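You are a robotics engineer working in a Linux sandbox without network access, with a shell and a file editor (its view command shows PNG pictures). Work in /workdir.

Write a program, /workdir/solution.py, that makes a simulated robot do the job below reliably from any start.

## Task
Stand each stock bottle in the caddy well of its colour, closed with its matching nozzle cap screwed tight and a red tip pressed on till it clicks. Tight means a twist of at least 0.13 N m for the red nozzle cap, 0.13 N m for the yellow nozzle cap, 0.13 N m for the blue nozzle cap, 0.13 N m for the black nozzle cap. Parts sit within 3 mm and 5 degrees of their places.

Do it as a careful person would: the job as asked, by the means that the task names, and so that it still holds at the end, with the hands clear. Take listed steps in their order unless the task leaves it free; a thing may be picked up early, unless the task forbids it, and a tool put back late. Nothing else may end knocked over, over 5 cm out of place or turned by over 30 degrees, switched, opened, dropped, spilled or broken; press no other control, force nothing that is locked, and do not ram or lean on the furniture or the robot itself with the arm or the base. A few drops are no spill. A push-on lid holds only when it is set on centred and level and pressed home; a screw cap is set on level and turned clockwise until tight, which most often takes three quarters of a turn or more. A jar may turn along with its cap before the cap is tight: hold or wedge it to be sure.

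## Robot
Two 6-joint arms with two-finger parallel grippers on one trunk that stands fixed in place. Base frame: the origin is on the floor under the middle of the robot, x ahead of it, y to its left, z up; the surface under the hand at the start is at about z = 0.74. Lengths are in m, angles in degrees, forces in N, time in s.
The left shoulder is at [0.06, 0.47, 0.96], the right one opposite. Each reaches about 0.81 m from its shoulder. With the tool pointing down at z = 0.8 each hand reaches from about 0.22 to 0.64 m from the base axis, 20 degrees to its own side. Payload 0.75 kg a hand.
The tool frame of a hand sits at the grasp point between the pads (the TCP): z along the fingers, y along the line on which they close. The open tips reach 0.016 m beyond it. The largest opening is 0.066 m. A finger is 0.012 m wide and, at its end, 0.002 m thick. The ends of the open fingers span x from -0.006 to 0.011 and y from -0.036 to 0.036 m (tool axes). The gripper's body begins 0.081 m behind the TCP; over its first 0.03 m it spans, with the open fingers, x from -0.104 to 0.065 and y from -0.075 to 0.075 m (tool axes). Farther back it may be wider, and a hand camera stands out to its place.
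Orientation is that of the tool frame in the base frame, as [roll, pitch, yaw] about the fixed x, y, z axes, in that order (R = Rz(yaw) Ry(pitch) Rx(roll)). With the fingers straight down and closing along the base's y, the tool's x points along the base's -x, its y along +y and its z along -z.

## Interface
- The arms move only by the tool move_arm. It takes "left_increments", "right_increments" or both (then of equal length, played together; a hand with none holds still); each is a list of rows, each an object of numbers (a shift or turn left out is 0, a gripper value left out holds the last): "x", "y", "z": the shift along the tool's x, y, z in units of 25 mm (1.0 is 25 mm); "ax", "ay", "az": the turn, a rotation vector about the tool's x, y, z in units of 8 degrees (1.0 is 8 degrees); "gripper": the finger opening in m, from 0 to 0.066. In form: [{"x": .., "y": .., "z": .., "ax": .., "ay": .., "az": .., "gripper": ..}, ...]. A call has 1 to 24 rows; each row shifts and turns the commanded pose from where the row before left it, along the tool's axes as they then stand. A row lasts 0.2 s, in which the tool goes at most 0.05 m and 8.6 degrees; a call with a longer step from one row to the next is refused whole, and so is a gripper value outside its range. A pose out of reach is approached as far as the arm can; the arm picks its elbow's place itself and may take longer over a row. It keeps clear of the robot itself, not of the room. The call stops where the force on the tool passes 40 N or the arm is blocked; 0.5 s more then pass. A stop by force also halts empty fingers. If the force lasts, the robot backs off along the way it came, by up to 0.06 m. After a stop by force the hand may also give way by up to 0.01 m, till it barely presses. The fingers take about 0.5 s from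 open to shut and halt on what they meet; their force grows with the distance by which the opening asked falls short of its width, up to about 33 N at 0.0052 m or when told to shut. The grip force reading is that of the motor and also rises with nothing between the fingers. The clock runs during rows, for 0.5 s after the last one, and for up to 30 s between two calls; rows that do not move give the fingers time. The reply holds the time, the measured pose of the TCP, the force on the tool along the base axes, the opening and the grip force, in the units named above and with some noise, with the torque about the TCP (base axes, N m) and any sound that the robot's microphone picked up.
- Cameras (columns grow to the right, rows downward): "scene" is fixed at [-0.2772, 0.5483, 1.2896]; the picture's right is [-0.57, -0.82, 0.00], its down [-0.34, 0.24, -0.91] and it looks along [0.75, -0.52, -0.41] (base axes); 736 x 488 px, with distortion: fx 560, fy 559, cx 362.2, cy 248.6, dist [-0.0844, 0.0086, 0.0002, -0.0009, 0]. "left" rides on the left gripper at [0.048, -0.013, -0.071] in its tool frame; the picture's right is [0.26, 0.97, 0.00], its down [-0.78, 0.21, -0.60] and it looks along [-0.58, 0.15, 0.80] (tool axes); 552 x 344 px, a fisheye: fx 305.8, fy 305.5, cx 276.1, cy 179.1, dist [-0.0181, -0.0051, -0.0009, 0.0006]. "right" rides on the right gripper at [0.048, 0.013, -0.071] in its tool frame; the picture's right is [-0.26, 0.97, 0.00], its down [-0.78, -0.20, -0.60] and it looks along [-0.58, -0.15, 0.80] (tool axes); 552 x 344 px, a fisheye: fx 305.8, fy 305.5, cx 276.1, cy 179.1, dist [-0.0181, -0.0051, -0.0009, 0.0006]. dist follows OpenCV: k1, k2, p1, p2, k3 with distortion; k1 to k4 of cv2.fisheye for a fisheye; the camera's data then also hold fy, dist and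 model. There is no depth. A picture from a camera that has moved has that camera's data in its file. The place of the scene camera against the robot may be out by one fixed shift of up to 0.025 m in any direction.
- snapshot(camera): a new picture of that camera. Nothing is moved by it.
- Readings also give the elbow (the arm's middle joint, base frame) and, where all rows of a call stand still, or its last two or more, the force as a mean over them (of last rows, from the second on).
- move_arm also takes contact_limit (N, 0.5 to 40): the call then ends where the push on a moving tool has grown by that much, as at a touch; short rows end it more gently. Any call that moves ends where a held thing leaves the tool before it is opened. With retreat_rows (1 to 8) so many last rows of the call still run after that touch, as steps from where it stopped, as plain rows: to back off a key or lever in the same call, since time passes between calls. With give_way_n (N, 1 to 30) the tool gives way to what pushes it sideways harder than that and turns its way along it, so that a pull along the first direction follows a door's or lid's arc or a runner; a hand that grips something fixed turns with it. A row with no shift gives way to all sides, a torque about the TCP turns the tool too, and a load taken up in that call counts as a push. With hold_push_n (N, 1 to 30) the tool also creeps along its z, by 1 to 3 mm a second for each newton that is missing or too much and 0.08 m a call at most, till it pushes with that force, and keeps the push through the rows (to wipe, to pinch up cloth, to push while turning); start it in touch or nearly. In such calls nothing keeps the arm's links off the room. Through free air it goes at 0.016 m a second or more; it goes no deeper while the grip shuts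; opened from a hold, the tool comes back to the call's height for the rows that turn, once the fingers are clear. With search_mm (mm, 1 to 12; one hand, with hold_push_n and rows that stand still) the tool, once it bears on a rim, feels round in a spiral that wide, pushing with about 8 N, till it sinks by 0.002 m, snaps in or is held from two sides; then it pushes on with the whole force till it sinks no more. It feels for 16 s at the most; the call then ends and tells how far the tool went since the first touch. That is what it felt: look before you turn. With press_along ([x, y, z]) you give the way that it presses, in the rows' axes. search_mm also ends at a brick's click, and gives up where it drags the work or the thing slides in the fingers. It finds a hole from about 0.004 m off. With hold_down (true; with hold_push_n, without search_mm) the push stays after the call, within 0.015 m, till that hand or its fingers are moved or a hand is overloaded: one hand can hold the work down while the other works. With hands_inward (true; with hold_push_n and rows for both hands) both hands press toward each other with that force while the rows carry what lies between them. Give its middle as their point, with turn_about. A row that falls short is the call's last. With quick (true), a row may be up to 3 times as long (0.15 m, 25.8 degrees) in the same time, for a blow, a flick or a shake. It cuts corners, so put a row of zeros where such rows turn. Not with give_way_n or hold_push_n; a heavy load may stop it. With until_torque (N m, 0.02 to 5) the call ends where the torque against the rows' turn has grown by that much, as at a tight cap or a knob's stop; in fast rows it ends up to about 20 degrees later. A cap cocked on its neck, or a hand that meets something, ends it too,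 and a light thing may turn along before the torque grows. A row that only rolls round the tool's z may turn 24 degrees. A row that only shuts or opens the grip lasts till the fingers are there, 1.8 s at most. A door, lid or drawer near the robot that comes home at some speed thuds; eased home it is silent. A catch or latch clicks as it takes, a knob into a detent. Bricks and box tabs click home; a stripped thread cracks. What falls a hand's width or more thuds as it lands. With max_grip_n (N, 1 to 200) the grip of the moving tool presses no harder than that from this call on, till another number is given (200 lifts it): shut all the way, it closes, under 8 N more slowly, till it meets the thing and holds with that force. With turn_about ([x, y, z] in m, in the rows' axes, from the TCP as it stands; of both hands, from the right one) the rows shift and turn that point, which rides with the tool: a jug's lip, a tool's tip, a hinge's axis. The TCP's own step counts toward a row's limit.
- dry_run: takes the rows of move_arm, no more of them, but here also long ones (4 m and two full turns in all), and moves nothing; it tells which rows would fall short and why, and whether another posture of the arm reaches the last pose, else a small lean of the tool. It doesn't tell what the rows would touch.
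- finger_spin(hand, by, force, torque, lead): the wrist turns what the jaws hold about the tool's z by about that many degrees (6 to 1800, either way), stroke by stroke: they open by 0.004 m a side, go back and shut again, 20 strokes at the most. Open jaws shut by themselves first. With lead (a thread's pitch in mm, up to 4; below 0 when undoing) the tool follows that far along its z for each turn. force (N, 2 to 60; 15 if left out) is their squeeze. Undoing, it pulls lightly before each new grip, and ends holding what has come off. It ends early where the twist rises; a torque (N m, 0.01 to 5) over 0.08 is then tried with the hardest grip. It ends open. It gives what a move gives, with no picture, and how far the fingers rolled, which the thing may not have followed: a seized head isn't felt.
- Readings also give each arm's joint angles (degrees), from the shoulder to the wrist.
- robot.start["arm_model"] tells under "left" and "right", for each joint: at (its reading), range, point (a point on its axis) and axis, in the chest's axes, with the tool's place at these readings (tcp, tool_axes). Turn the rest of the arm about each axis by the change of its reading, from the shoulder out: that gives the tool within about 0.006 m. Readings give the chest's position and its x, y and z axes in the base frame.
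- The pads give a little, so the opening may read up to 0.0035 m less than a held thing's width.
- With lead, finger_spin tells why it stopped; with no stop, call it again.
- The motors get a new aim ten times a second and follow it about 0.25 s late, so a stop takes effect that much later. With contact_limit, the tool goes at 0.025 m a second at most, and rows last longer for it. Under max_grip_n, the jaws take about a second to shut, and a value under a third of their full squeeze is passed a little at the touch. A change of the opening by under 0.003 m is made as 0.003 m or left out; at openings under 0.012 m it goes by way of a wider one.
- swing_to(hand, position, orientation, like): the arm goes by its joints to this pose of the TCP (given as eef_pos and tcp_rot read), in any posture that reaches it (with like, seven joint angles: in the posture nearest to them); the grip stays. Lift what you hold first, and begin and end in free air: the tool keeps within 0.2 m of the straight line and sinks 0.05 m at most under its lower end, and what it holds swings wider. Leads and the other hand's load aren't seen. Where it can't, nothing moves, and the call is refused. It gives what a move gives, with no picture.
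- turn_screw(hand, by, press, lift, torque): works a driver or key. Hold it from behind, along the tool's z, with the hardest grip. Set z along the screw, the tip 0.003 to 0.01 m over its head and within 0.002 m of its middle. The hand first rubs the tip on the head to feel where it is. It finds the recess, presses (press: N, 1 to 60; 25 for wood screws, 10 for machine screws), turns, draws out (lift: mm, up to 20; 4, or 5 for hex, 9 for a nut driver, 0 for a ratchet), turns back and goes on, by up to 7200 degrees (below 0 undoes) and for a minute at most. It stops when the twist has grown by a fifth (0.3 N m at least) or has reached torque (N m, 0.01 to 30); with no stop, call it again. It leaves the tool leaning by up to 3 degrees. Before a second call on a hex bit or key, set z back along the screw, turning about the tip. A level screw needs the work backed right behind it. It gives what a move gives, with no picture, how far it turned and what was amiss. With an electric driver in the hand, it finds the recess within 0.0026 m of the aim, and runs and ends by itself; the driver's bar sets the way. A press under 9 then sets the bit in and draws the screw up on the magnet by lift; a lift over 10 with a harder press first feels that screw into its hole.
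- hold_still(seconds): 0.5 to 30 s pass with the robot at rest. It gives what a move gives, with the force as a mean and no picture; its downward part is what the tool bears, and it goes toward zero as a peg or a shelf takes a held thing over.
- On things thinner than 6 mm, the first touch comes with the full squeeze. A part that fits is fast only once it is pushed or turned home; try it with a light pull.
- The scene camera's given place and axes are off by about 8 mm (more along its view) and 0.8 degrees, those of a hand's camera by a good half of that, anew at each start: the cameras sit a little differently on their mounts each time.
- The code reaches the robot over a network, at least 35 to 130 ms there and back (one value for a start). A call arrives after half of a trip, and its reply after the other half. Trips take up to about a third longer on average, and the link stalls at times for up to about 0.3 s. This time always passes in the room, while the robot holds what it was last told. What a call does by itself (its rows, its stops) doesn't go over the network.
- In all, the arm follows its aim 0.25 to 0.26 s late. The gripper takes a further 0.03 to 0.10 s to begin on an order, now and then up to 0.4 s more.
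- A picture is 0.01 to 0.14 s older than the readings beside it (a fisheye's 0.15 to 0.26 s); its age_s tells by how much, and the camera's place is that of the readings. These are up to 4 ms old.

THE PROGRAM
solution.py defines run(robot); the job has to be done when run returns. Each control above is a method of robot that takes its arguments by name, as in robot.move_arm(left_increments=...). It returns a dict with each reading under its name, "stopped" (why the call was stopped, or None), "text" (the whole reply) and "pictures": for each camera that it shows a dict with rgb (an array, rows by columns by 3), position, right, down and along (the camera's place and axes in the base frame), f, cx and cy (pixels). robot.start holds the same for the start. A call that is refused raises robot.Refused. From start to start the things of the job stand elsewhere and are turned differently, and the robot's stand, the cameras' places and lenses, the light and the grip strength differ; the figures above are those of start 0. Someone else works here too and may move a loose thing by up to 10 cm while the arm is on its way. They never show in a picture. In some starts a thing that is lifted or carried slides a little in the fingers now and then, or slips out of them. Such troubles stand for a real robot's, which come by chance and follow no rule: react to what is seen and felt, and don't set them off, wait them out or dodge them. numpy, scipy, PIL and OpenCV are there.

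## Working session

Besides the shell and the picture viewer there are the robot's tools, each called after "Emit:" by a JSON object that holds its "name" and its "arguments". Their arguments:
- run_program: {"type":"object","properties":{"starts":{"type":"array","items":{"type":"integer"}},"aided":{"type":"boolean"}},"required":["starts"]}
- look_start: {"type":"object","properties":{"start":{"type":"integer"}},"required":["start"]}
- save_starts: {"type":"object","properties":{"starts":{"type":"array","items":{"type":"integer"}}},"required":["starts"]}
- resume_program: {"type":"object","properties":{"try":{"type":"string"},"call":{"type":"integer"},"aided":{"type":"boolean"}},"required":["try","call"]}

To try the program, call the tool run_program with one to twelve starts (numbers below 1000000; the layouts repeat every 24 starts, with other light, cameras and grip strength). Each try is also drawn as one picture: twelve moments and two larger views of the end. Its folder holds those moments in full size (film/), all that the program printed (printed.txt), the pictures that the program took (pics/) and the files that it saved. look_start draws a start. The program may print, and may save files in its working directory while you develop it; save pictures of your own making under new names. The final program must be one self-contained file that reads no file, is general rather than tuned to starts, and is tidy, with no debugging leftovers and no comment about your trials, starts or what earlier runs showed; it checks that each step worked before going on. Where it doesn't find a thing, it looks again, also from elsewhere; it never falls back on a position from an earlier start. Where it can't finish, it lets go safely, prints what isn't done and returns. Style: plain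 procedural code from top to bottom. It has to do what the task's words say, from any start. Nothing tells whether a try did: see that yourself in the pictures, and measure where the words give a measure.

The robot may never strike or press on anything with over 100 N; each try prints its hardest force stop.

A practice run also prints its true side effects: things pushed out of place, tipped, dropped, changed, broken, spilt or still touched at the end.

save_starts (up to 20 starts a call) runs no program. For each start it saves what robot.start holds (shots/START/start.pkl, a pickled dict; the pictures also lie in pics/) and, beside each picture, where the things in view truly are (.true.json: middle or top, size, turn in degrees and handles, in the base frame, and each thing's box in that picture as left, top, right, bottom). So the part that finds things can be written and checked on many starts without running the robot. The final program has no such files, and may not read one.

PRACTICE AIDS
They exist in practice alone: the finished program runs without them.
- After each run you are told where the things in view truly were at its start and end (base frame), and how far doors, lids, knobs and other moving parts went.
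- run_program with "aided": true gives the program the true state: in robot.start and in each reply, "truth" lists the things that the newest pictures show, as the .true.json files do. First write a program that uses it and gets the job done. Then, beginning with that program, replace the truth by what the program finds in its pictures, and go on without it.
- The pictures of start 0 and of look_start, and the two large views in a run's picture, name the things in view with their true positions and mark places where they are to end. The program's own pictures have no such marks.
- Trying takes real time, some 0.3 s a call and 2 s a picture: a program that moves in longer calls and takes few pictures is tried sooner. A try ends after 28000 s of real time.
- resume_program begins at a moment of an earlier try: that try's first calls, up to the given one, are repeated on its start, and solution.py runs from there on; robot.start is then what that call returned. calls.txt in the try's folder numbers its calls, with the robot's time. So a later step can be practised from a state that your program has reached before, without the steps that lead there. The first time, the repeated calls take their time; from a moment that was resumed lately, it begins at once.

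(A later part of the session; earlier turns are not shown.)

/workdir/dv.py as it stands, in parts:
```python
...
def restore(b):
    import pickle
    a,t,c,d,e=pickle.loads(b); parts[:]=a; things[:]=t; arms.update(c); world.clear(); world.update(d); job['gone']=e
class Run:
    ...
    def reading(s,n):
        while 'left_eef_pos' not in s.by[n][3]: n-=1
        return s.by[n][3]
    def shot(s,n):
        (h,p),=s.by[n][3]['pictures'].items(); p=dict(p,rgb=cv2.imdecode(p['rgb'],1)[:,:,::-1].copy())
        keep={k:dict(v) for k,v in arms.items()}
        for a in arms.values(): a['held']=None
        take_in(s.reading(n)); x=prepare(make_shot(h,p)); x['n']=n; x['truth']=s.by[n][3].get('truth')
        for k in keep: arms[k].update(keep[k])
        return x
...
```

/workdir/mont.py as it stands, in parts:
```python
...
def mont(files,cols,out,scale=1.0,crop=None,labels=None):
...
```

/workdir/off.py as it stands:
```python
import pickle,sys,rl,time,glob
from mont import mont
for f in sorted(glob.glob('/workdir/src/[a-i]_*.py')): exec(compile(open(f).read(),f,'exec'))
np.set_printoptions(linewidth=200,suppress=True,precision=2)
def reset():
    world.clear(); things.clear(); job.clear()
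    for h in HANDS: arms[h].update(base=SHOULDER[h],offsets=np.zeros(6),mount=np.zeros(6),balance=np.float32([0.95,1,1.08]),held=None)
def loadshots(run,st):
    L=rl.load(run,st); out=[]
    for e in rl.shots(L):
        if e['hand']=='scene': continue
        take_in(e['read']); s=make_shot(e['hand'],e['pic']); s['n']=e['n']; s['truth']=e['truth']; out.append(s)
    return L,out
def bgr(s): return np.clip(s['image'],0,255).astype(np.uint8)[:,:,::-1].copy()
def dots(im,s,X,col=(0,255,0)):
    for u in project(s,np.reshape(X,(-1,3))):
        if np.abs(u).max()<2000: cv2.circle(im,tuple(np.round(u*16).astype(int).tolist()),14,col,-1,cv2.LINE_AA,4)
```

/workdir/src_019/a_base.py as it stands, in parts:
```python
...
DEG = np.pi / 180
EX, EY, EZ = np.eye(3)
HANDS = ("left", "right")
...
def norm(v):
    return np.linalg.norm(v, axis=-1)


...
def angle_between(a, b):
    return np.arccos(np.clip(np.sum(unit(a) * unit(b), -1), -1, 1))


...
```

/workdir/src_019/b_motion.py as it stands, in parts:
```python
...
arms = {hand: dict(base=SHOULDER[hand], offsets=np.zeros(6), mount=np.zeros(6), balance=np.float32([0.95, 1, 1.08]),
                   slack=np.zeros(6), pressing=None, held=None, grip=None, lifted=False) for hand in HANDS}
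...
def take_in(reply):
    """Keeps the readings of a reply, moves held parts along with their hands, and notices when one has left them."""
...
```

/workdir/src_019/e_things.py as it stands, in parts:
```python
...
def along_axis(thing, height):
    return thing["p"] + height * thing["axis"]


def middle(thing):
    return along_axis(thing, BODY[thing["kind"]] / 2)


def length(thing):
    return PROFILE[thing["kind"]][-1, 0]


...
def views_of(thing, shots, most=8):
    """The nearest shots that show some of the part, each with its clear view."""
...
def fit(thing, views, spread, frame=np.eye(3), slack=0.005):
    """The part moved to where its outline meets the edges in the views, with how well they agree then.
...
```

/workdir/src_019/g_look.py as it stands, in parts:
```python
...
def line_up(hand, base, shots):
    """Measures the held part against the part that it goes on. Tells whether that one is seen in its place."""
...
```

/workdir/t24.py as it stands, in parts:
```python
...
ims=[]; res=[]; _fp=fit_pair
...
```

```bash
cd /workdir; grep -n 'close_bottle yellow' runs/019_start122/trace.txt | head -1; awk '$1>=740 && $1<=812' runs/019_start122/trace.txt | cut -c1-250 | head -50; cat t24.py
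```

```text
306:745 1351 . close_bottle yellow bottle1
745 1351 .  fit red bottle [736, 743] d [1.4 0.4 0.1] 0.2 m0.88 a0.67 c0.52
745 1351 .  fit yellow bottle [736, 743] d [-0.1  1.  -0.3] 0.1 m0.88 a0.82 c0.70
745 1351 .  fit blue bottle [743, 736] d [ 1.8 -0.4 -0.5] 0.4 m0.92 a0.69 c0.63
745 1351 .  fit black bottle [743, 736] d [-0.9  0.  -0.3] 0.1 m0.91 a0.71 c0.39
745 1351 .  fit red cap [736, 743] d [ 1.6  0.2 -0.7] 0.1 m0.93 a0.87 c0.87
745 1351 .  fit yellow cap [736] d [ 0.3  0.5 -0.9] 0.0 m0.84 a0.80 c0.78
745 1351 .  fit blue cap [743, 736] d [ 2.2 -0.7 -1.1] 0.0 m0.91 a0.84 c0.91
745 1351 .  fit black cap [743, 736] d [-1.5 -0.1 -0.8] 0.0 m0.84 a0.80 c0.64
745 1351 .  fit red tip [736, 743] d [-0.3 -0.4 -0.7] 0.0 m0.92 a0.87 c0.45
745 1351 .  fit red tip [736, 743] d [ 0.7 -2.2 -1.6] 0.0 m0.94 a0.73 c0.45
745 1351 .  fit red tip [743, 736] d [ 2.3 -0.6  0.4] 0.0 m0.93 a0.80 c0.58
745 1351 .  fit red tip [743, 736] d [-1.2 -0.4  0.1] 0.0 m0.94 a0.83 c0.68
745 1351 . close_bottle yellow bottle1
745 1351 .. bring_to_station yellow bottle1
745 1351 ... grasp yellow bottle1
749 1361 ....  fit yellow bottle [749] d [1.  1.  0.1] 0.1 m0.93 a0.79 c0.80
755 1369 ....  shut left [68. -69. 6.0 65] cost 1.1 e [ 1.4 -0.3  0.7] F[-1.1  0.1 -0.8] o49.5   33.0
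756 1371 ... set_down left
760 1382 ....  grip yellow bottle [760] (array([ 2.8, -0.5, -2.3]), np.float64(0.8))
766 1388 ....  near e [-0.3  0.7 -0.9] 0.3 F[-1.7  2.7 -0.1] o49.5  
767 1389 ....  bear (1, 2.5, 2.5) e [-0.3  0.4  1.6] 0.3 F[-2.5  1.5  6.8] o49.5  
767 1389 .... let_go left
770 1393 .. set_cap_on yellow bottle1 yellow cap5
770 1393 ... grasp yellow cap5
776 1408 ....  fit yellow cap [776] d [ 0.1 -0.1  0.6] 1.7 m0.93 a0.91 c0.93
782 1416 ....  shut right [7. 40. 10.0 54] cost 5.8 e [ 0.  -0.7  0.2] F[ 3.8  1.8 -0.2] o37.5   33.0
783 1418 ... aim right yellow bottle1
787 1425 ....  grip yellow cap [787] (array([ 0. ,  0.3, -0.8]), np.float64(0.3))
787 1425 .... side_shots right
794 1441 ....  fit yellow bottle [787, 792] d [0. 0. 0.] 0.0 m0.68 a0.36 c0.78
794 1441 ....  line_up held [1.7 0.4 1. ] base [5.9 4.7 4.7] side [-0.1  1.4  0.3] True [109, 112, 117, 118, 114, 110, 118, 169, 114, 118, 117, 119, 120, 115, 120, 119, 107, 110]
800 1449 ...  near e [-0.1 -0.2  0.2] 0.3 F[ 0.6 -0.5  1.1] o37.5  
801 1452 ...  bear (2, 5, 5) e [-1.4 -0.4  1.1] 0.9 F[ 3.1  1.1 13.5] o37.5  
801 1452 ... let_go right
804 1456 .. grasp yellow bottle1
809 1469 ...  fit yellow bottle [809] d [-3.3 -7.7 -0. ] 0.0 m0.63 a0.42 c0.71
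809 1469 ...  fit yellow bottle [809] d [-2.6 -6.   0. ] 0.1 m0.21 a0.16 c0.59
809 1469 ...  fit yellow bottle [809] d [ 2.8 -1.4 -0. ] 0.0 m0.11 a0.07 c0.30
809 1469 ...  fit yellow bottle [809] d [-3.9  0.9  0. ] 0.1 m0.31 a0.31 c0.47
809 1469 ...  fit yellow bottle [809] d [ 3.7 -7.7 -0. ] 0.0 m0.62 a0.42 c0.71
809 1469 ...  fit yellow bottle [809] d [ 0.2 -1.7 -0. ] 0.0 m0.62 a0.43 c0.72
809 1469 ...  fit yellow bottle [809] d [-4.9 -4.5 -0. ] 0.0 m0.64 a0.57 c0.72
809 1469 ...  fit yellow bottle [809] d [ 0.9 -1.6  0. ] 0.1 m0.18 a0.19 c0.27
809 1469 ...  fit yellow bottle [809] d [-0.3 -0.2 -0. ] 0.0 m0.12 a0.15 c0.28
809 1469 ...  fit yellow bottle [809] d [ 2.8  0.7 -0. ] 0.0 m0.15 a0.15 c0.25
809 1469 ...  fit yellow bottle [809] d [-1.   1.3 -0. ] 0.0 m0.15 a0.08 c0.17
809 1469 ...  fit yellow bottle [809] d [-0.7 -2.6  0. ] 0.2 m0.28 a0.29 c0.44
809 1469 ...  fit yellow bottle [809] d [  7.4 -11.8   0. ] 0.0 m0.60 a0.59 c0.70
809 1469 ...  fit yellow bottle [809] d [ 9.5 -4.6 -0. ] 0.1 m0.61 a0.59 c0.70
809 1469 ...  fit yellow bottle [809] d [ 9.7 -0.2 -0. ] 0.0 m0.62 a0.42 c0.71
# line_up replay: t24.py RUN:START[:n,n..] ...
from dv import *
def truthpose(s,kind,near):
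    T=[t for t in s['truth'] if t['name'].endswith(kind)]; return min((np.array(t['centre']) for t in T),key=lambda c:norm(c-near))
ims=[]; res=[]; _fp=fit_pair
def fit_pair(*a):
    r=_fp(*a); res.append(r); return r
line_up.__globals__['fit_pair']=fit_pair
for a in sys.argv[1:]:
    a=a.split(':'); st=int(a[1]); r=Run(int(a[0]),st)
    for e in r.states:
        if e[2]['fn']=='line_up' and (len(a)<3 or str(e[0]) in a[2].split(',')):
            restore(e[2]['state']); S=[r.shot(n) for n in e[2]['shots']]; h=S[0]['hand']; take_in(r.reading(e[0]))
            held=arms[h]['held']; kind={'tip':'cap','cap':'bottle'}[held['kind']]
            base=min((t for t in things if t['kind']==kind),key=lambda t:norm((t['p']-held['p'])[:2])); t0=time.time()
            g=arms[h]['grip']; at=S[-1]['at']; b0=base['p']; res.clear(); ok=line_up(h,base,S); S=max(res,key=lambda e:e[0])[2]
            A,B=along_axis(held,length(held)/2),along_axis(base,length(base)/2)
            tru=truthpose(S[-1],held['kind'],A)-truthpose(S[-1],kind,B); err=(A-B-tru)*1000
            rays=[unit((held['p']-s['at'])*[1,1,0]) for s in S]
            print(st,e[0],h[0],held['kind'],ok,'err',err.round(1),'side',((S[-1]['at']-at)*1000).round(1),'base',((base['p']-b0)*1000).round(1),'grip',((arms[h]['grip'][0]-g[0])*1000).round(1),'ang %.0f'%(angle_between(rays[0],rays[-1])/DEG),'%.1fs'%(time.time()-t0),[round(x[0]) for x in res],'<<<<' if norm(err[:2])>2 else '')
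            if norm(err[:2])>2 or len(a)>2: ims+=[crop(s,[base,held] if kind=='cap' else [held],400,.8 if kind=='cap' else 1.5,True) for s in S]
if ims: mont(ims[:16],4,'v/a.png',1)
```

```bash
cd /workdir; ./py t24.py 19:122:794; cp v/a.png v/b.png; cat > t38.py <<'E'
from dv import *
r=Run(int(sys.argv[1]),int(sys.argv[2])); ims=[]
for n in map(int,sys.argv[3:]):
    (h,p),=r.by[n][3]['pictures'].items(); ims.append(cv2.imdecode(p['rgb'],1))
mont(ims,2,'v/a.png',1.1,labels=sys.argv[3:])
E
./py t38.py 19 122 760 787 792 809
```

```text
122 794 r cap True err [-6.  -5.6 -4.7] side [-0.1  1.4  0.3] base [5.9 4.7 4.7] grip [ 1.5 -1.4 -0.1] ang 135 3.4s [109, 112, 117, 118, 114, 110, 118, 169, 114, 118, 117, 119, 120, 115, 120, 119, 107, 110] <<<<
```

View /workdir/v/b.png

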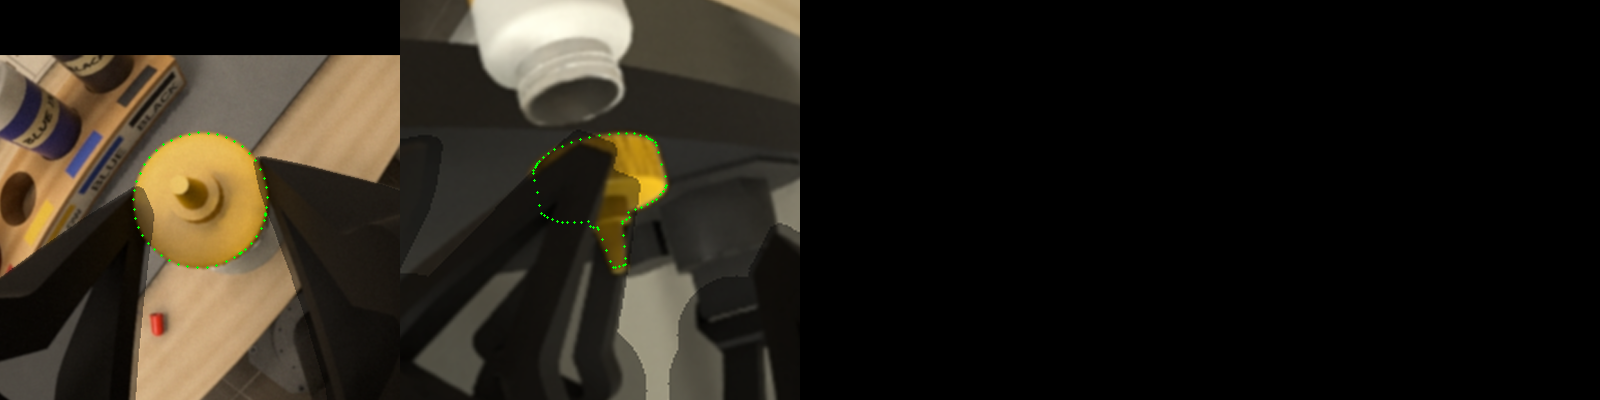

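View /workdir/v/a.png

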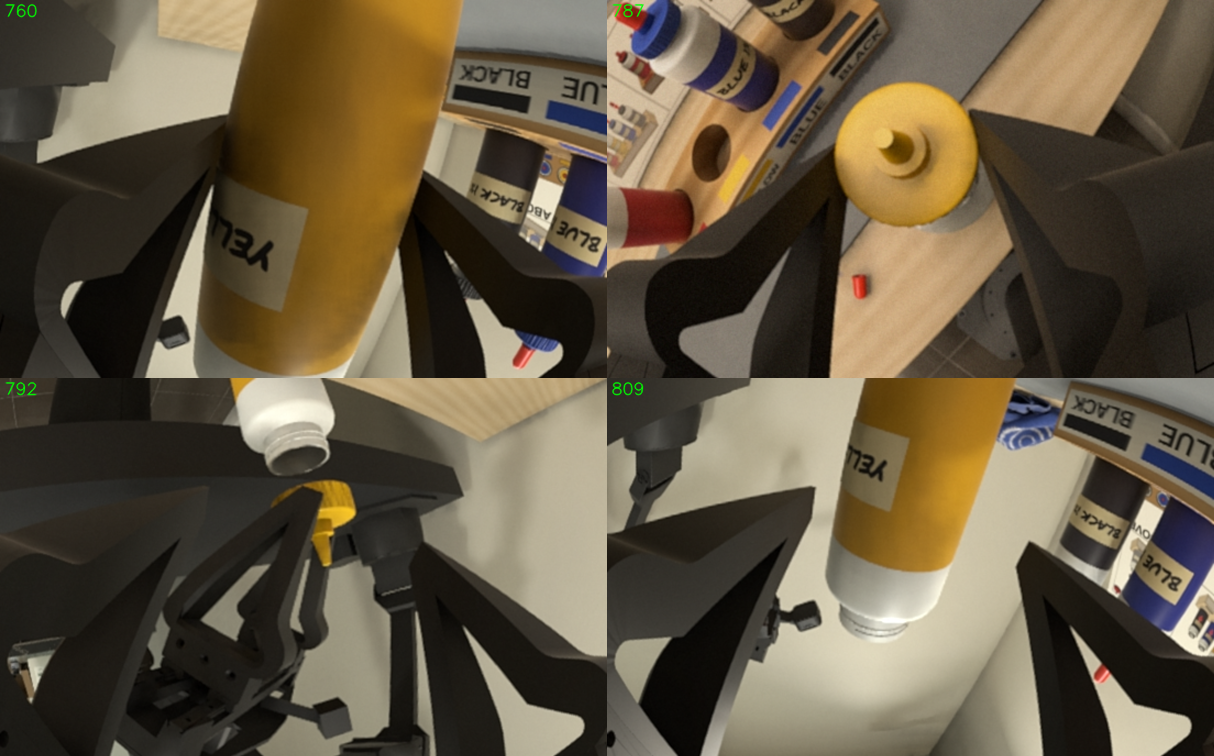

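```bash
cd /workdir; sed -n 1,175p src/c_camera.py
```

```text
# ---------------------------------------------------------------- pictures

def take_shot(hand):
    wait(0.5)
    return make_shot(hand, job["robot"].snapshot(camera=hand)["pictures"][hand])


def make_shot(hand, picture):
    p, R = forward(SHOULDER[hand], arms[hand]["read"])
    axes = np.array([picture["right"], picture["down"], picture["along"]], float).T
    shot = dict(hand=hand, reads={side: arms[side]["read"] for side in HANDS}, widths={side: arms[side]["width"] for side in HANDS},
                given=((picture["position"] - p) @ R, R.T @ axes), dist=np.array(picture["dist"], float),
                focus=np.array([picture["f"], picture["fy"]]), middle=np.array([picture["cx"], picture["cy"]]),
                image=cv2.GaussianBlur(np.asarray(picture["rgb"], np.float32), (0, 0), 0.7))
    place_camera(shot)
    return shot


def mount(shot):
    """The shot as seen from the tool's frame."""
    arm = arms[shot["hand"]]
    return dict(shot, at=shot["given"][0] + arm["mount"][:3], axes=turn(arm["mount"][3:]) @ shot["given"][1])


def place_camera(shot):
    arm, local = arms[shot["hand"]], mount(shot)
    p, R = shot["tool"] = forward(arm["base"], shot["reads"][shot["hand"]] + arm["offsets"])
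    shot["at"], shot["axes"] = p + R @ local["at"], R @ local["axes"]


def project(shot, points):
    seen = (points - shot["at"]) @ shot["axes"]
    off = np.hypot(seen[..., 0], seen[..., 1]) + 1e-12
    angle = np.arctan2(off, seen[..., 2])
    square, k = np.minimum(angle, 1.4) ** 2, shot["dist"]
    bent = angle * (1 + square * (k[0] + square * (k[1] + square * (k[2] + square * k[3]))))
    return shot["middle"] + shot["focus"] * seen[..., :2] * (bent / off)[..., None]


def pixel_slopes(shot, points):
    """Pixels of the points, and how they move with the points."""
    pixels = project(shot, points + np.vstack([np.zeros(3), np.eye(3) * 1e-4])[:, None])
    return pixels[0], np.moveaxis(pixels[1:] - pixels[0], 0, -1) * 1e4


def sample(image, pixels):
    """The image at the pixels, zero outside it."""
    count = pixels.size // 2
    flat = np.zeros((count // 256 + 1, 256, 2), np.float32)
    flat.reshape(-1, 2)[:count] = pixels.reshape(-1, 2)
    values = cv2.remap(image, flat, None, cv2.INTER_LINEAR)
    return values.reshape((-1,) + image.shape[2:])[:count].reshape(pixels.shape[:-1] + image.shape[2:])


def blot(mask, shot, corners, margin=2):
    """Takes the convex body with these corners out of the mask."""
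    points = (corners[:, None] + np.linspace(0, 1, 7)[:, None, None, None] * (corners - corners[:, None])).reshape(-1, 3) \
        if len(corners) <= 16 else corners
    points = points[unit(points - shot["at"]) @ shot["axes"][:, 2] > 0.1]
    if len(points) > 2:
        hull = cv2.convexHull(np.round(project(shot, points)).astype(np.int32))
        cv2.fillConvexPoly(mask, hull, 0)
        cv2.polylines(mask, [hull], True, 0, 2 * margin + 1)


def finger_points(points, side, width):
    return points * [1, side, 1] + [0, side * width / 2 + 0.0003, 0]


def finger_pieces(width, sides=(1, -1)):
    """The corners of convex pieces that make up the fingers, in the tool's frame."""
    slices = [FINGER_END + share * (FINGER_ROOT - FINGER_END) for share in np.linspace(0, 1, 5)] + [FINGER_HEEL]
    return [finger_points(np.vstack(pair), side, width) for side in sides for pair in zip(slices, slices[1:])]


def clear_view(shot):
    """A mask of the pixels that neither the own fingers nor the other arm cover."""
    mask, other = np.ones(shot["image"].shape[:2], np.float32), other_hand(shot["hand"])
    for corners in finger_pieces(shot["widths"][shot["hand"]]):
        blot(mask, mount(shot), corners, 3)
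    q = shot["reads"][other] + arms[other]["offsets"]
    p, R = forward(arms[other]["base"], q)
    facing = unit(shot["at"] - p) @ R[:, 1] * (shot["widths"][other] < 0.02)
    for corners in finger_pieces(shot["widths"][other], [side for side in (1, -1) if side * facing > -0.4]):
        blot(mask, shot, p + corners @ R.T, 2)
    centres, radii = arm_balls(other, q, shot["widths"][other])
    distance = norm(centres - shot["at"])
    drawn = ((centres - shot["at"]) @ shot["axes"][:, 2] > 0.2 * distance) & (radii > FINGER_BALLS[:-2, 3].max())
    for (u, v), size in zip(project(shot, centres[drawn]), ((radii + 0.006) / distance)[drawn]):
        cv2.circle(mask, (int(u), int(v)), int(1.15 * size * shot["focus"][0]), 0, -1)
    return mask


def ramp(value, low, high):
    return np.clip((value - low) / (high - low), 0, 1).astype(np.float32)


def colour_maps(shot):
    """For each colour, how much each pixel looks like it."""
    image = shot["image"] * arms[shot["hand"]]["balance"] + 6
    red, green, blue = np.moveaxis(image, 2, 0) / image.max(2)
    light = image.max(2) / np.percentile(image.max(2)[shot["clear"] > 0], 75)
    redness, yellowness = np.maximum(red - green, 0), green - blue
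    return dict(red=ramp(redness - 1.5 * np.abs(yellowness), 0.08, 0.4),
                yellow=ramp(yellowness - 0.6 * redness, 0.17, 0.3),
                blue=ramp(-yellowness - redness, 0.08, 0.3),
                black=ramp(np.log(light), np.log(0.7), np.log(0.24)) * ramp(np.abs(yellowness), 0.22, 0.12) * ramp(redness, 0.4, 0.25),
                wood=np.maximum(ramp(red - blue, 0.08, 0.16) * ramp(redness, 0.55, 0.45), ramp(shot["image"][..., 1], 225, 245)),
                light=light)


def prepare(shot):
    place_camera(shot)
    shot["clear"] = clear_view(shot)
    shot["maps"] = colour_maps(shot)
    return shot


def line_points(a, b, spacing):
    count = max(2, int(norm(b - a) / spacing))
    return a + (np.arange(count)[:, None] + 0.5) / count * (b - a), np.tile(unit(b - a), (count, 1))


def ring_directions(count):
    angles = np.arange(count) * 2 * np.pi / count
    return np.stack([np.cos(angles), np.sin(angles), 0 * angles], 1)


def edge_misses(shot, points, along, outward, reach, origin, inside, clear=None, lenient=0.0, depth=0.0):
    """Seeks the edge across each outline point, up to reach pixels off.

    The map inside is to fall across the edge, or from depth pixels within it; lenient is the weight of an edge where it does not.
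    Gives how the misses change as the outline shifts and turns about origin, the misses and their weights;
    a point that is hidden has the weight -1.
    """
    pixels, slopes = pixel_slopes(shot, points)
    tangent = unit(np.einsum("nij,nj->ni", slopes, along))
    normal = tangent[:, ::-1] * [-1, 1]
    across = np.einsum("ni,nij->nj", normal, slopes)
    sign = np.where(np.sum(across * outward, 1) < 0, -1, 1)[:, None]
    normal, across = normal * sign, across * sign
    steps = np.arange(-reach - 2, reach + 2.01, 0.5)
    probes = pixels[:, None] + normal[:, None] * steps[:, None]
    profile = sample(shot["image"], probes + np.array([-1.2, 0, 1.2])[:, None, None, None] * tangent[:, None]).mean(0)
    strength = norm(profile[:, 2:] - profile[:, :-2])[:, 2:-2]
    free = sample(shot["clear"] if clear is None else clear, probes) > 0.99
    free = free[:, :-6] & free[:, 6:] & free[:, 3:-3]
    values, deeper = sample(inside, probes), sample(inside, probes - depth * normal[:, None])
    fits = np.maximum(ramp(values[:, :-6] - values[:, 6:], 0.0, 0.15), 0.8 * ramp(deeper[:, :-6] - values[:, 6:], 0.0, 0.15))
    fits = np.maximum(fits, np.reshape(lenient, (-1, 1)))
    steps = steps[3:-3]
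    merit = np.sqrt(strength) * fits * free * np.exp(-0.5 * (steps / reach) ** 2)
    merit[:, 1:-1] *= (strength[:, 1:-1] >= strength[:, 2:]) & (strength[:, 1:-1] >= strength[:, :-2])
    best, index = merit[:, 1:-1].argmax(1) + 1, np.arange(len(points))
    before, peak, after = (strength[index, best + k] for k in (-1, 0, 1))
    miss = steps[best] + 0.25 * np.clip((before - after) / (before - 2 * peak + after - 1e-9), -2, 2)
    weight = ramp(peak, 2, 8) * fits[index, best] * (merit[index, best] > 0)
    return np.hstack([across, np.cross(points - origin, across)]), miss, np.where(free[:, len(steps) // 2], weight, -1)


def robust_step(J, miss, weight, spread, wanted, reach):
    """The change that best removes the misses, drawn toward wanted within spread; stray misses count little."""
    change = np.zeros(J.shape[1])
    for k in range(6):
        scale = max(0.6, reach * 0.7 * 0.65 ** k)
        weights = 0.3 * np.maximum(weight, 0) / (1 + ((miss - J @ change) / scale) ** 2) ** 2 / min(scale, 1.5) ** 2
        change = np.linalg.solve(J.T @ (J * weights[:, None]) + np.diag(spread ** -2.0), J.T @ (miss * weights) + wanted / spread ** 2)
    return change
```

```bash
cd /workdir; cat > t39.py <<'E'
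# line_up statistics: t39.py KIND RUN:START ...   (one line each)
from dv import *
def truthpose(s,kind,near):
    T=[t for t in s['truth'] if t['name'].endswith(kind)]; return min((np.array(t['centre']) for t in T),key=lambda c:norm(c-near))
res=[]; _fp=fit_pair
def fit_pair(*a):
    r=_fp(*a); res.append(r); return r
line_up.__globals__['fit_pair']=fit_pair
for a in sys.argv[2:]:
    a=a.split(':'); st=int(a[1]); r=Run(int(a[0]),st)
    for e in r.states:
        if e[2]['fn']=='line_up':
            restore(e[2]['state']); h=[k for k in HANDS if arms[k]['held']][0]
            if arms[h]['held']['kind']!=sys.argv[1]: continue
            S=[r.shot(n) for n in e[2]['shots']]; take_in(r.reading(e[0]))
            held=arms[h]['held']; kind={'tip':'cap','cap':'bottle'}[held['kind']]
            base=min((t for t in things if t['kind']==kind),key=lambda t:norm((t['p']-held['p'])[:2]))
            at=S[-1]['at']; b0=base['p']; res.clear(); ok=line_up(h,base,S); S=max(res,key=lambda e:e[0])[2]
            A,B=along_axis(held,length(held)/2),along_axis(base,length(base)/2)
            try: tru=truthpose(S[-1],held['kind'],A)-truthpose(S[-1],kind,B)
            except ValueError: continue
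            err=(A-B-tru)*1000
            shown=[[int(fit(t,views_of(t,[s]),[1e-5]*6,slack=0)['shown']) for s in S] for t in (held,base)]
            print(st,e[0],h[0],held['colour'][:3],int(ok),'err',err.round(1),'side',((S[-1]['at']-at)*1000).round(1),'base',((base['p']-b0)*1000).round(1),'own %.0f'%(angle_between(S[0]['at']-middle(held),EZ)/DEG),shown,'%d/%d'%(max(x[0] for x in res),res[0][0]),'<<<<' if norm(err[:2])>2 else '',flush=True)
E
A="18:106 18:113 18:121 18:115 19:120 19:122 19:123 19:126"; B="19:127 19:128 19:129 19:132 19:134 19:140 19:142 19:143"; (./py t39.py cap $A > /tmp/o1 &  ./py t39.py cap $B > /tmp/o2; wait); cat /tmp/o1 /tmp/o2
```

```text
106 99 r bla 1 err [ 0.3 -0.2  0.1] side [-0.9 -0.6  1. ] base [ 0.2 -1.   1.4] own 28 [[50, 42], [133, 91]] 168/167 
106 278 r blu 1 err [-0.3 -1.1 -0.2] side [-1.4 -1.4 -1.3] base [-0.2  1.4 -0.7] own 29 [[51, 45], [133, 81]] 100/97 
106 455 r yel 1 err [-0.4 -0.3 -0.4] side [-1.9 -2.  -1.2] base [-1.8 -3.4 -0.6] own 28 [[50, 42], [132, 136]] 144/141 
106 628 r red 1 err [ 0.5 -0.2  0.6] side [-1.1 -0.7  1. ] base [-2.6 -0.5  1.1] own 29 [[49, 37], [125, 130]] 187/186 
113 106 r yel 1 err [-0.2  0.6 -0.2] side [-1.  -1.  -1.1] base [-0.9  1.9 -0.1] own 31 [[47, 40], [135, 77]] 107/103 
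113 290 r bla 1 err [ 1.1 -0.3 -0.9] side [-0.9 -0.7 -1.6] base [-0.1  0.5 -0.5] own 31 [[50, 44], [137, 77]] 108/108 
113 473 r red 1 err [ 0.7  0.1 -0.1] side [-1.  -0.3  1.3] base [-0.4 -0.6  1.6] own 31 [[50, 31], [136, 98]] 165/165 
113 687 r blu 1 err [ 0.1 -0.4  0.3] side [-0.5 -0.2  1.4] base [-1.6 -1.1  1.8] own 30 [[49, 35], [135, 98]] 141/140 
121 99 r bla 1 err [-0.   0.2  0. ] side [-0.5 -2.   0.1] base [-0.6 -2.8  0.4] own 31 [[50, 40], [135, 98]] 105/104 
121 269 r blu 1 err [-0.8  1.1  0.1] side [-0.7 -1.7 -0. ] base [ 0.4 -4.3  0.1] own 30 [[49, 40], [136, 100]] 157/157 
121 519 r red 1 err [ 0.9  0.3 -0.4] side [-0.8 -2.4  2.7] base [-0.1 -2.6  3.3] own 39 [[52, 33], [76, 93]] 140/137 
121 695 r yel 1 err [-0.   0.5 -1.1] side [-0.2 -2.8 -0.3] base [-2.6 -1.1  1.2] own 30 [[51, 37], [134, 101]] 150/150 
115 98 r yel 1 err [ 0.4 -0.3  0.2] side [ 0.4 -0.3  5.2] base [-0.4 -0.   3.4] own 29 [[49, 34], [133, 133]] 162/160 
115 267 r blu 1 err [ 0.3 -1.5 -0.6] side [-0.3 -0.1  3.8] base [-1.5 -0.1  1.7] own 29 [[51, 35], [124, 98]] 162/162 
115 510 r bla 1 err [1.  0.5 2. ] side [-0.1 -0.4  3.3] base [-0.9 -0.2  1.4] own 38 [[52, 33], [90, 93]] 163/163 
115 713 r red 1 err [ 0.1 -1.1 -0.5] side [ 0.3 -0.7  3.9] base [-2.9 -0.6  1.8] own 30 [[49, 36], [134, 148]] 185/184 
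120 101 r bla 1 err [-0.3 -0.2  0.9] side [-0.9  0.7  3. ] base [-0.4  0.5  1.9] own 29 [[48, 33], [134, 92]] 136/131 
120 278 r yel 1 err [-0.2  0.5 -1. ] side [-0.4 -0.7  1.7] base [ 0.9 -0.5  1.8] own 27 [[50, 21], [134, 95]] 121/118 
120 522 r blu 1 err [-0.3 -1.1 -0.4] side [-1.1  0.4  2. ] base [-0.7  1.3  1.4] own 29 [[47, 36], [132, 96]] 116/113 
120 701 r red 1 err [ 1.4 -0.1  0.9] side [-1.1  0.4  3.5] base [-0.   1.1  2.5] own 29 [[51, 32], [132, 102]] 154/153 
122 101 r bla 1 err [ 0.1 -0.2 -0.5] side [-1.9 -0.9 -1. ] base [ 0.3  0.7 -1. ] own 29 [[51, 36], [131, 102]] 137/136 
122 278 r red 1 err [0.7 0.8 0.4] side [-1.4 -0.1 -0.2] base [ 0.2 -3.2  0.3] own 29 [[50, 34], [134, 102]] 152/150 
122 595 r blu 1 err [-0.8 -0.2  0. ] side [-0.8 -0.9 -1.2] base [ 0.7 -3.  -0.7] own 29 [[51, 37], [132, 105]] 122/121 
122 794 r yel 1 err [-6.  -5.6 -4.7] side [-0.1  1.4  0.3] base [5.9 4.7 4.7] own 14 [[51, 28], [107, 69]] 169/109 <<<<
123 101 r bla 1 err [ 1.7  0.2 -0.6] side [-1.  -0.7  0.5] base [-0.1 -0.8  1.1] own 33 [[51, 34], [138, 108]] 179/179 
123 281 r yel 1 err [ 0.3  0.1 -0.6] side [-1.1 -0.8  2.2] base [ 0.5 -0.5  3. ] own 32 [[52, 31], [138, 106]] 142/141 
123 471 r red 1 err [ 0.6 -0.8 -0.5] side [-0.4 -1.7 -0.2] base [-0.6  2.4  1. ] own 31 [[52, 38], [133, 106]] 183/180 
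123 720 r blu 1 err [ 1.8  0.6 -0.4] side [-1.7 -0.3  2.9] base [-0.3 -0.9  2.9] own 22 [[46, 46], [128, 110]] 143/142 
126 104 r blu 1 err [-1.5  0.3 -0.4] side [-1.4 -1.2  0. ] base [ 0.1 -0.   1.3] own 29 [[48, 36], [131, 87]] 121/120 
126 273 r yel 1 err [-0.2 -0.6 -0.9] side [-1.9 -0.6 -0.6] base [-2.6 -1.   0.3] own 29 [[48, 37], [132, 94]] 122/120 
126 510 r bla 1 err [-1.   0.4 -0.5] side [-1.7 -0.4  0.2] base [-0.5  0.4  0.7] own 18 [[46, 41], [115, 88]] 118/117 
126 679 r red 1 err [-1.3  0.8 -0.2] side [-0.7 -0.7  1.3] base [-1.1 -2.3  2.4] own 30 [[48, 38], [134, 89]] 144/143 
127 100 r red 1 err [ 1.2 -1.4 -0.8] side [-0.4  0.   3.1] base [-1.3  0.3  2.4] own 30 [[51, 35], [133, 103]] 172/172 
127 372 r bla 1 err [ 0.2 -1.  -0.3] side [-0.5  0.2  2.5] base [-0.6 -0.3  1.5] own 31 [[48, 37], [136, 133]] 189/188 
127 546 r blu 1 err [ 0.5 -1.  -0.7] side [-0.8  0.1  3.3] base [1.2 0.5 2.1] own 31 [[50, 35], [135, 134]] 155/155 
127 811 r yel 1 err [ 0.3 -1.2 -0.3] side [-0.1 -0.8  2.2] base [ 1.1 -1.5  2. ] own 32 [[49, 34], [136, 128]] 174/172 
128 102 r bla 1 err [0.5 2.  0.8] side [ 0.5 -1.3  0.2] base [-2.5  0.6  0.9] own 12 [[40, 25], [0, 105]] 57/57 <<<<
128 325 r red 1 err [-0.   0.7 -0.3] side [-0.2 -0.2  2. ] base [-1.5 -2.5  2.7] own 29 [[49, 39], [131, 97]] 147/146 
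128 492 r blu 1 err [ 0.4 -0.  -0.3] side [0.1 0.  2.4] base [ 1.4 -2.4  2.9] own 21 [[44, 34], [120, 109]] 156/155 
128 670 r yel 1 err [-0.3  0.2 -0.6] side [-0.3 -0.1  2.4] base [ 1.9 -1.1  3.1] own 29 [[51, 34], [132, 107]] 141/139 
129 98 r bla 1 err [ 1.2  0.1 -0.5] side [-2.1 -0.9 -2. ] base [-1.  -0.7 -0.8] own 31 [[50, 36], [136, 100]] 167/165 
129 284 r yel 1 err [ 0.4 -1.  -1.1] side [-1.6 -1.3 -1.8] base [-3.3 -4.3  0. ] own 32 [[47, 31], [138, 98]] 140/139 
129 472 r red 1 err [-0.6 -0.2  0.4] side [-1.7  0.  -0.2] base [-1.1 -2.9  0.6] own 14 [[50, 25], [18, 123]] 199/195 
129 643 r blu 1 err [ 1.1 -0.6 -0.4] side [-2.4 -1.2  0.6] base [-1.4 -1.6  1.1] own 31 [[50, 20], [136, 97]] 113/113 
132 105 r yel 1 err [-0.4 -0.3 -0.3] side [-0.9  0.5  2.1] base [-2.4  0.5  1.9] own 27 [[46, 34], [130, 101]] 130/129 
132 289 r bla 1 err [ 0.1 -0.5 -0.4] side [-0.7  0.6  1.1] base [-2.7  2.1  1. ] own 28 [[47, 32], [129, 96]] 155/155 
132 467 r red 1 err [-0.3 -0.8 -0.1] side [-1.1  0.3  1.3] base [0.6 1.1 0.8] own 27 [[46, 34], [126, 108]] 154/154 
132 635 r blu 1 err [-0.4 -1.  -0.8] side [-0.8  0.1  1.2] base [-1.4 -0.7  1. ] own 28 [[48, 39], [132, 105]] 155/155 
134 98 r red 1 err [-0.4 -0.8 -0.8] side [-0.  -2.   0.2] base [1.  0.6 0.9] own 32 [[50, 32], [132, 100]] 157/156 
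134 261 r blu 1 err [-0.   0.2  0.7] side [-0.9 -0.9  2.4] base [ 0.7 -1.7  2.1] own 31 [[54, 29], [134, 92]] 133/132 
134 435 r bla 1 err [0.9 0.7 0.8] side [ 0.7 -2.3  0.7] base [4.1 0.8 0.6] own 11 [[38, 25], [14, 95]] 21/21 
134 605 r yel 1 err [ 0.1 -1.1  0.4] side [-0.8 -1.6  0.5] base [ 0.8 -3.1  0.7] own 32 [[49, 30], [135, 94]] 129/129 
140 102 r bla 1 err [ 0.1 -0.3 -0.6] side [-0.9  0.1  0.7] base [-1.2 -0.6  0.8] own 36 [[50, 38], [55, 100]] 159/158 
140 271 r blu 1 err [ 0.4 -0.2 -0.3] side [-0.8 -0.   0.8] base [-0.4 -1.   1.5] own 27 [[49, 36], [123, 100]] 138/138 
140 445 r red 1 err [ 0.6 -0.2 -0.6] side [ 0.1 -0.6  2.2] base [-0.5 -1.1  3.4] own 27 [[46, 38], [122, 95]] 154/151 
140 760 r yel 1 err [ 1.6 -0.2 -1.1] side [-0.3 -1.   0.9] base [-0.4 -0.2  2.7] own 27 [[49, 29], [129, 105]] 136/134 
142 95 r bla 1 err [0.9 0.4 0.3] side [-1.7 -1.1 -0.8] base [ 0.3 -2.3  0. ] own 41 [[54, 32], [93, 95]] 177/177 
142 338 r red 1 err [ 0.6 -0.5 -0.9] side [-2.  -1.9  1.3] base [-1.6 -4.3  1.8] own 32 [[51, 30], [129, 101]] 148/147 
142 663 r blu 1 err [ 0.   0.8 -0.4] side [-1.4 -1.7  1.1] base [-1.  -1.5  1.6] own 31 [[52, 33], [134, 107]] 141/141 
142 901 r yel 1 err [0.  0.  0.1] side [-1.2 -2.   1. ] base [-1.  -2.9  1.9] own 33 [[49, 30], [131, 101]] 136/136 
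143 99 r bla 1 err [ 0.1 -1.3 -0.1] side [-1.3 -1.4 -0.5] base [-0.7 -0.7  0.3] own 33 [[50, 33], [136, 100]] 180/179 
143 271 r red 1 err [ 0.2 -1.2 -0.1] side [-0.8 -2.  -0.7] base [-1.4 -1.5  0.6] own 33 [[51, 36], [138, 100]] 153/153 
143 443 r blu 1 err [ 1.4 -1.7 -1.2] side [-1.1 -1.4 -0.2] base [-0.4  1.2  0.7] own 34 [[50, 35], [139, 103]] 139/139 <<<<
143 621 r yel 1 err [ 0.1 -0.1 -0.9] side [-1.2 -1.5  1.5] base [-0.7 -2.7  2.3] own 33 [[54, 34], [139, 102]] 151/150 
```

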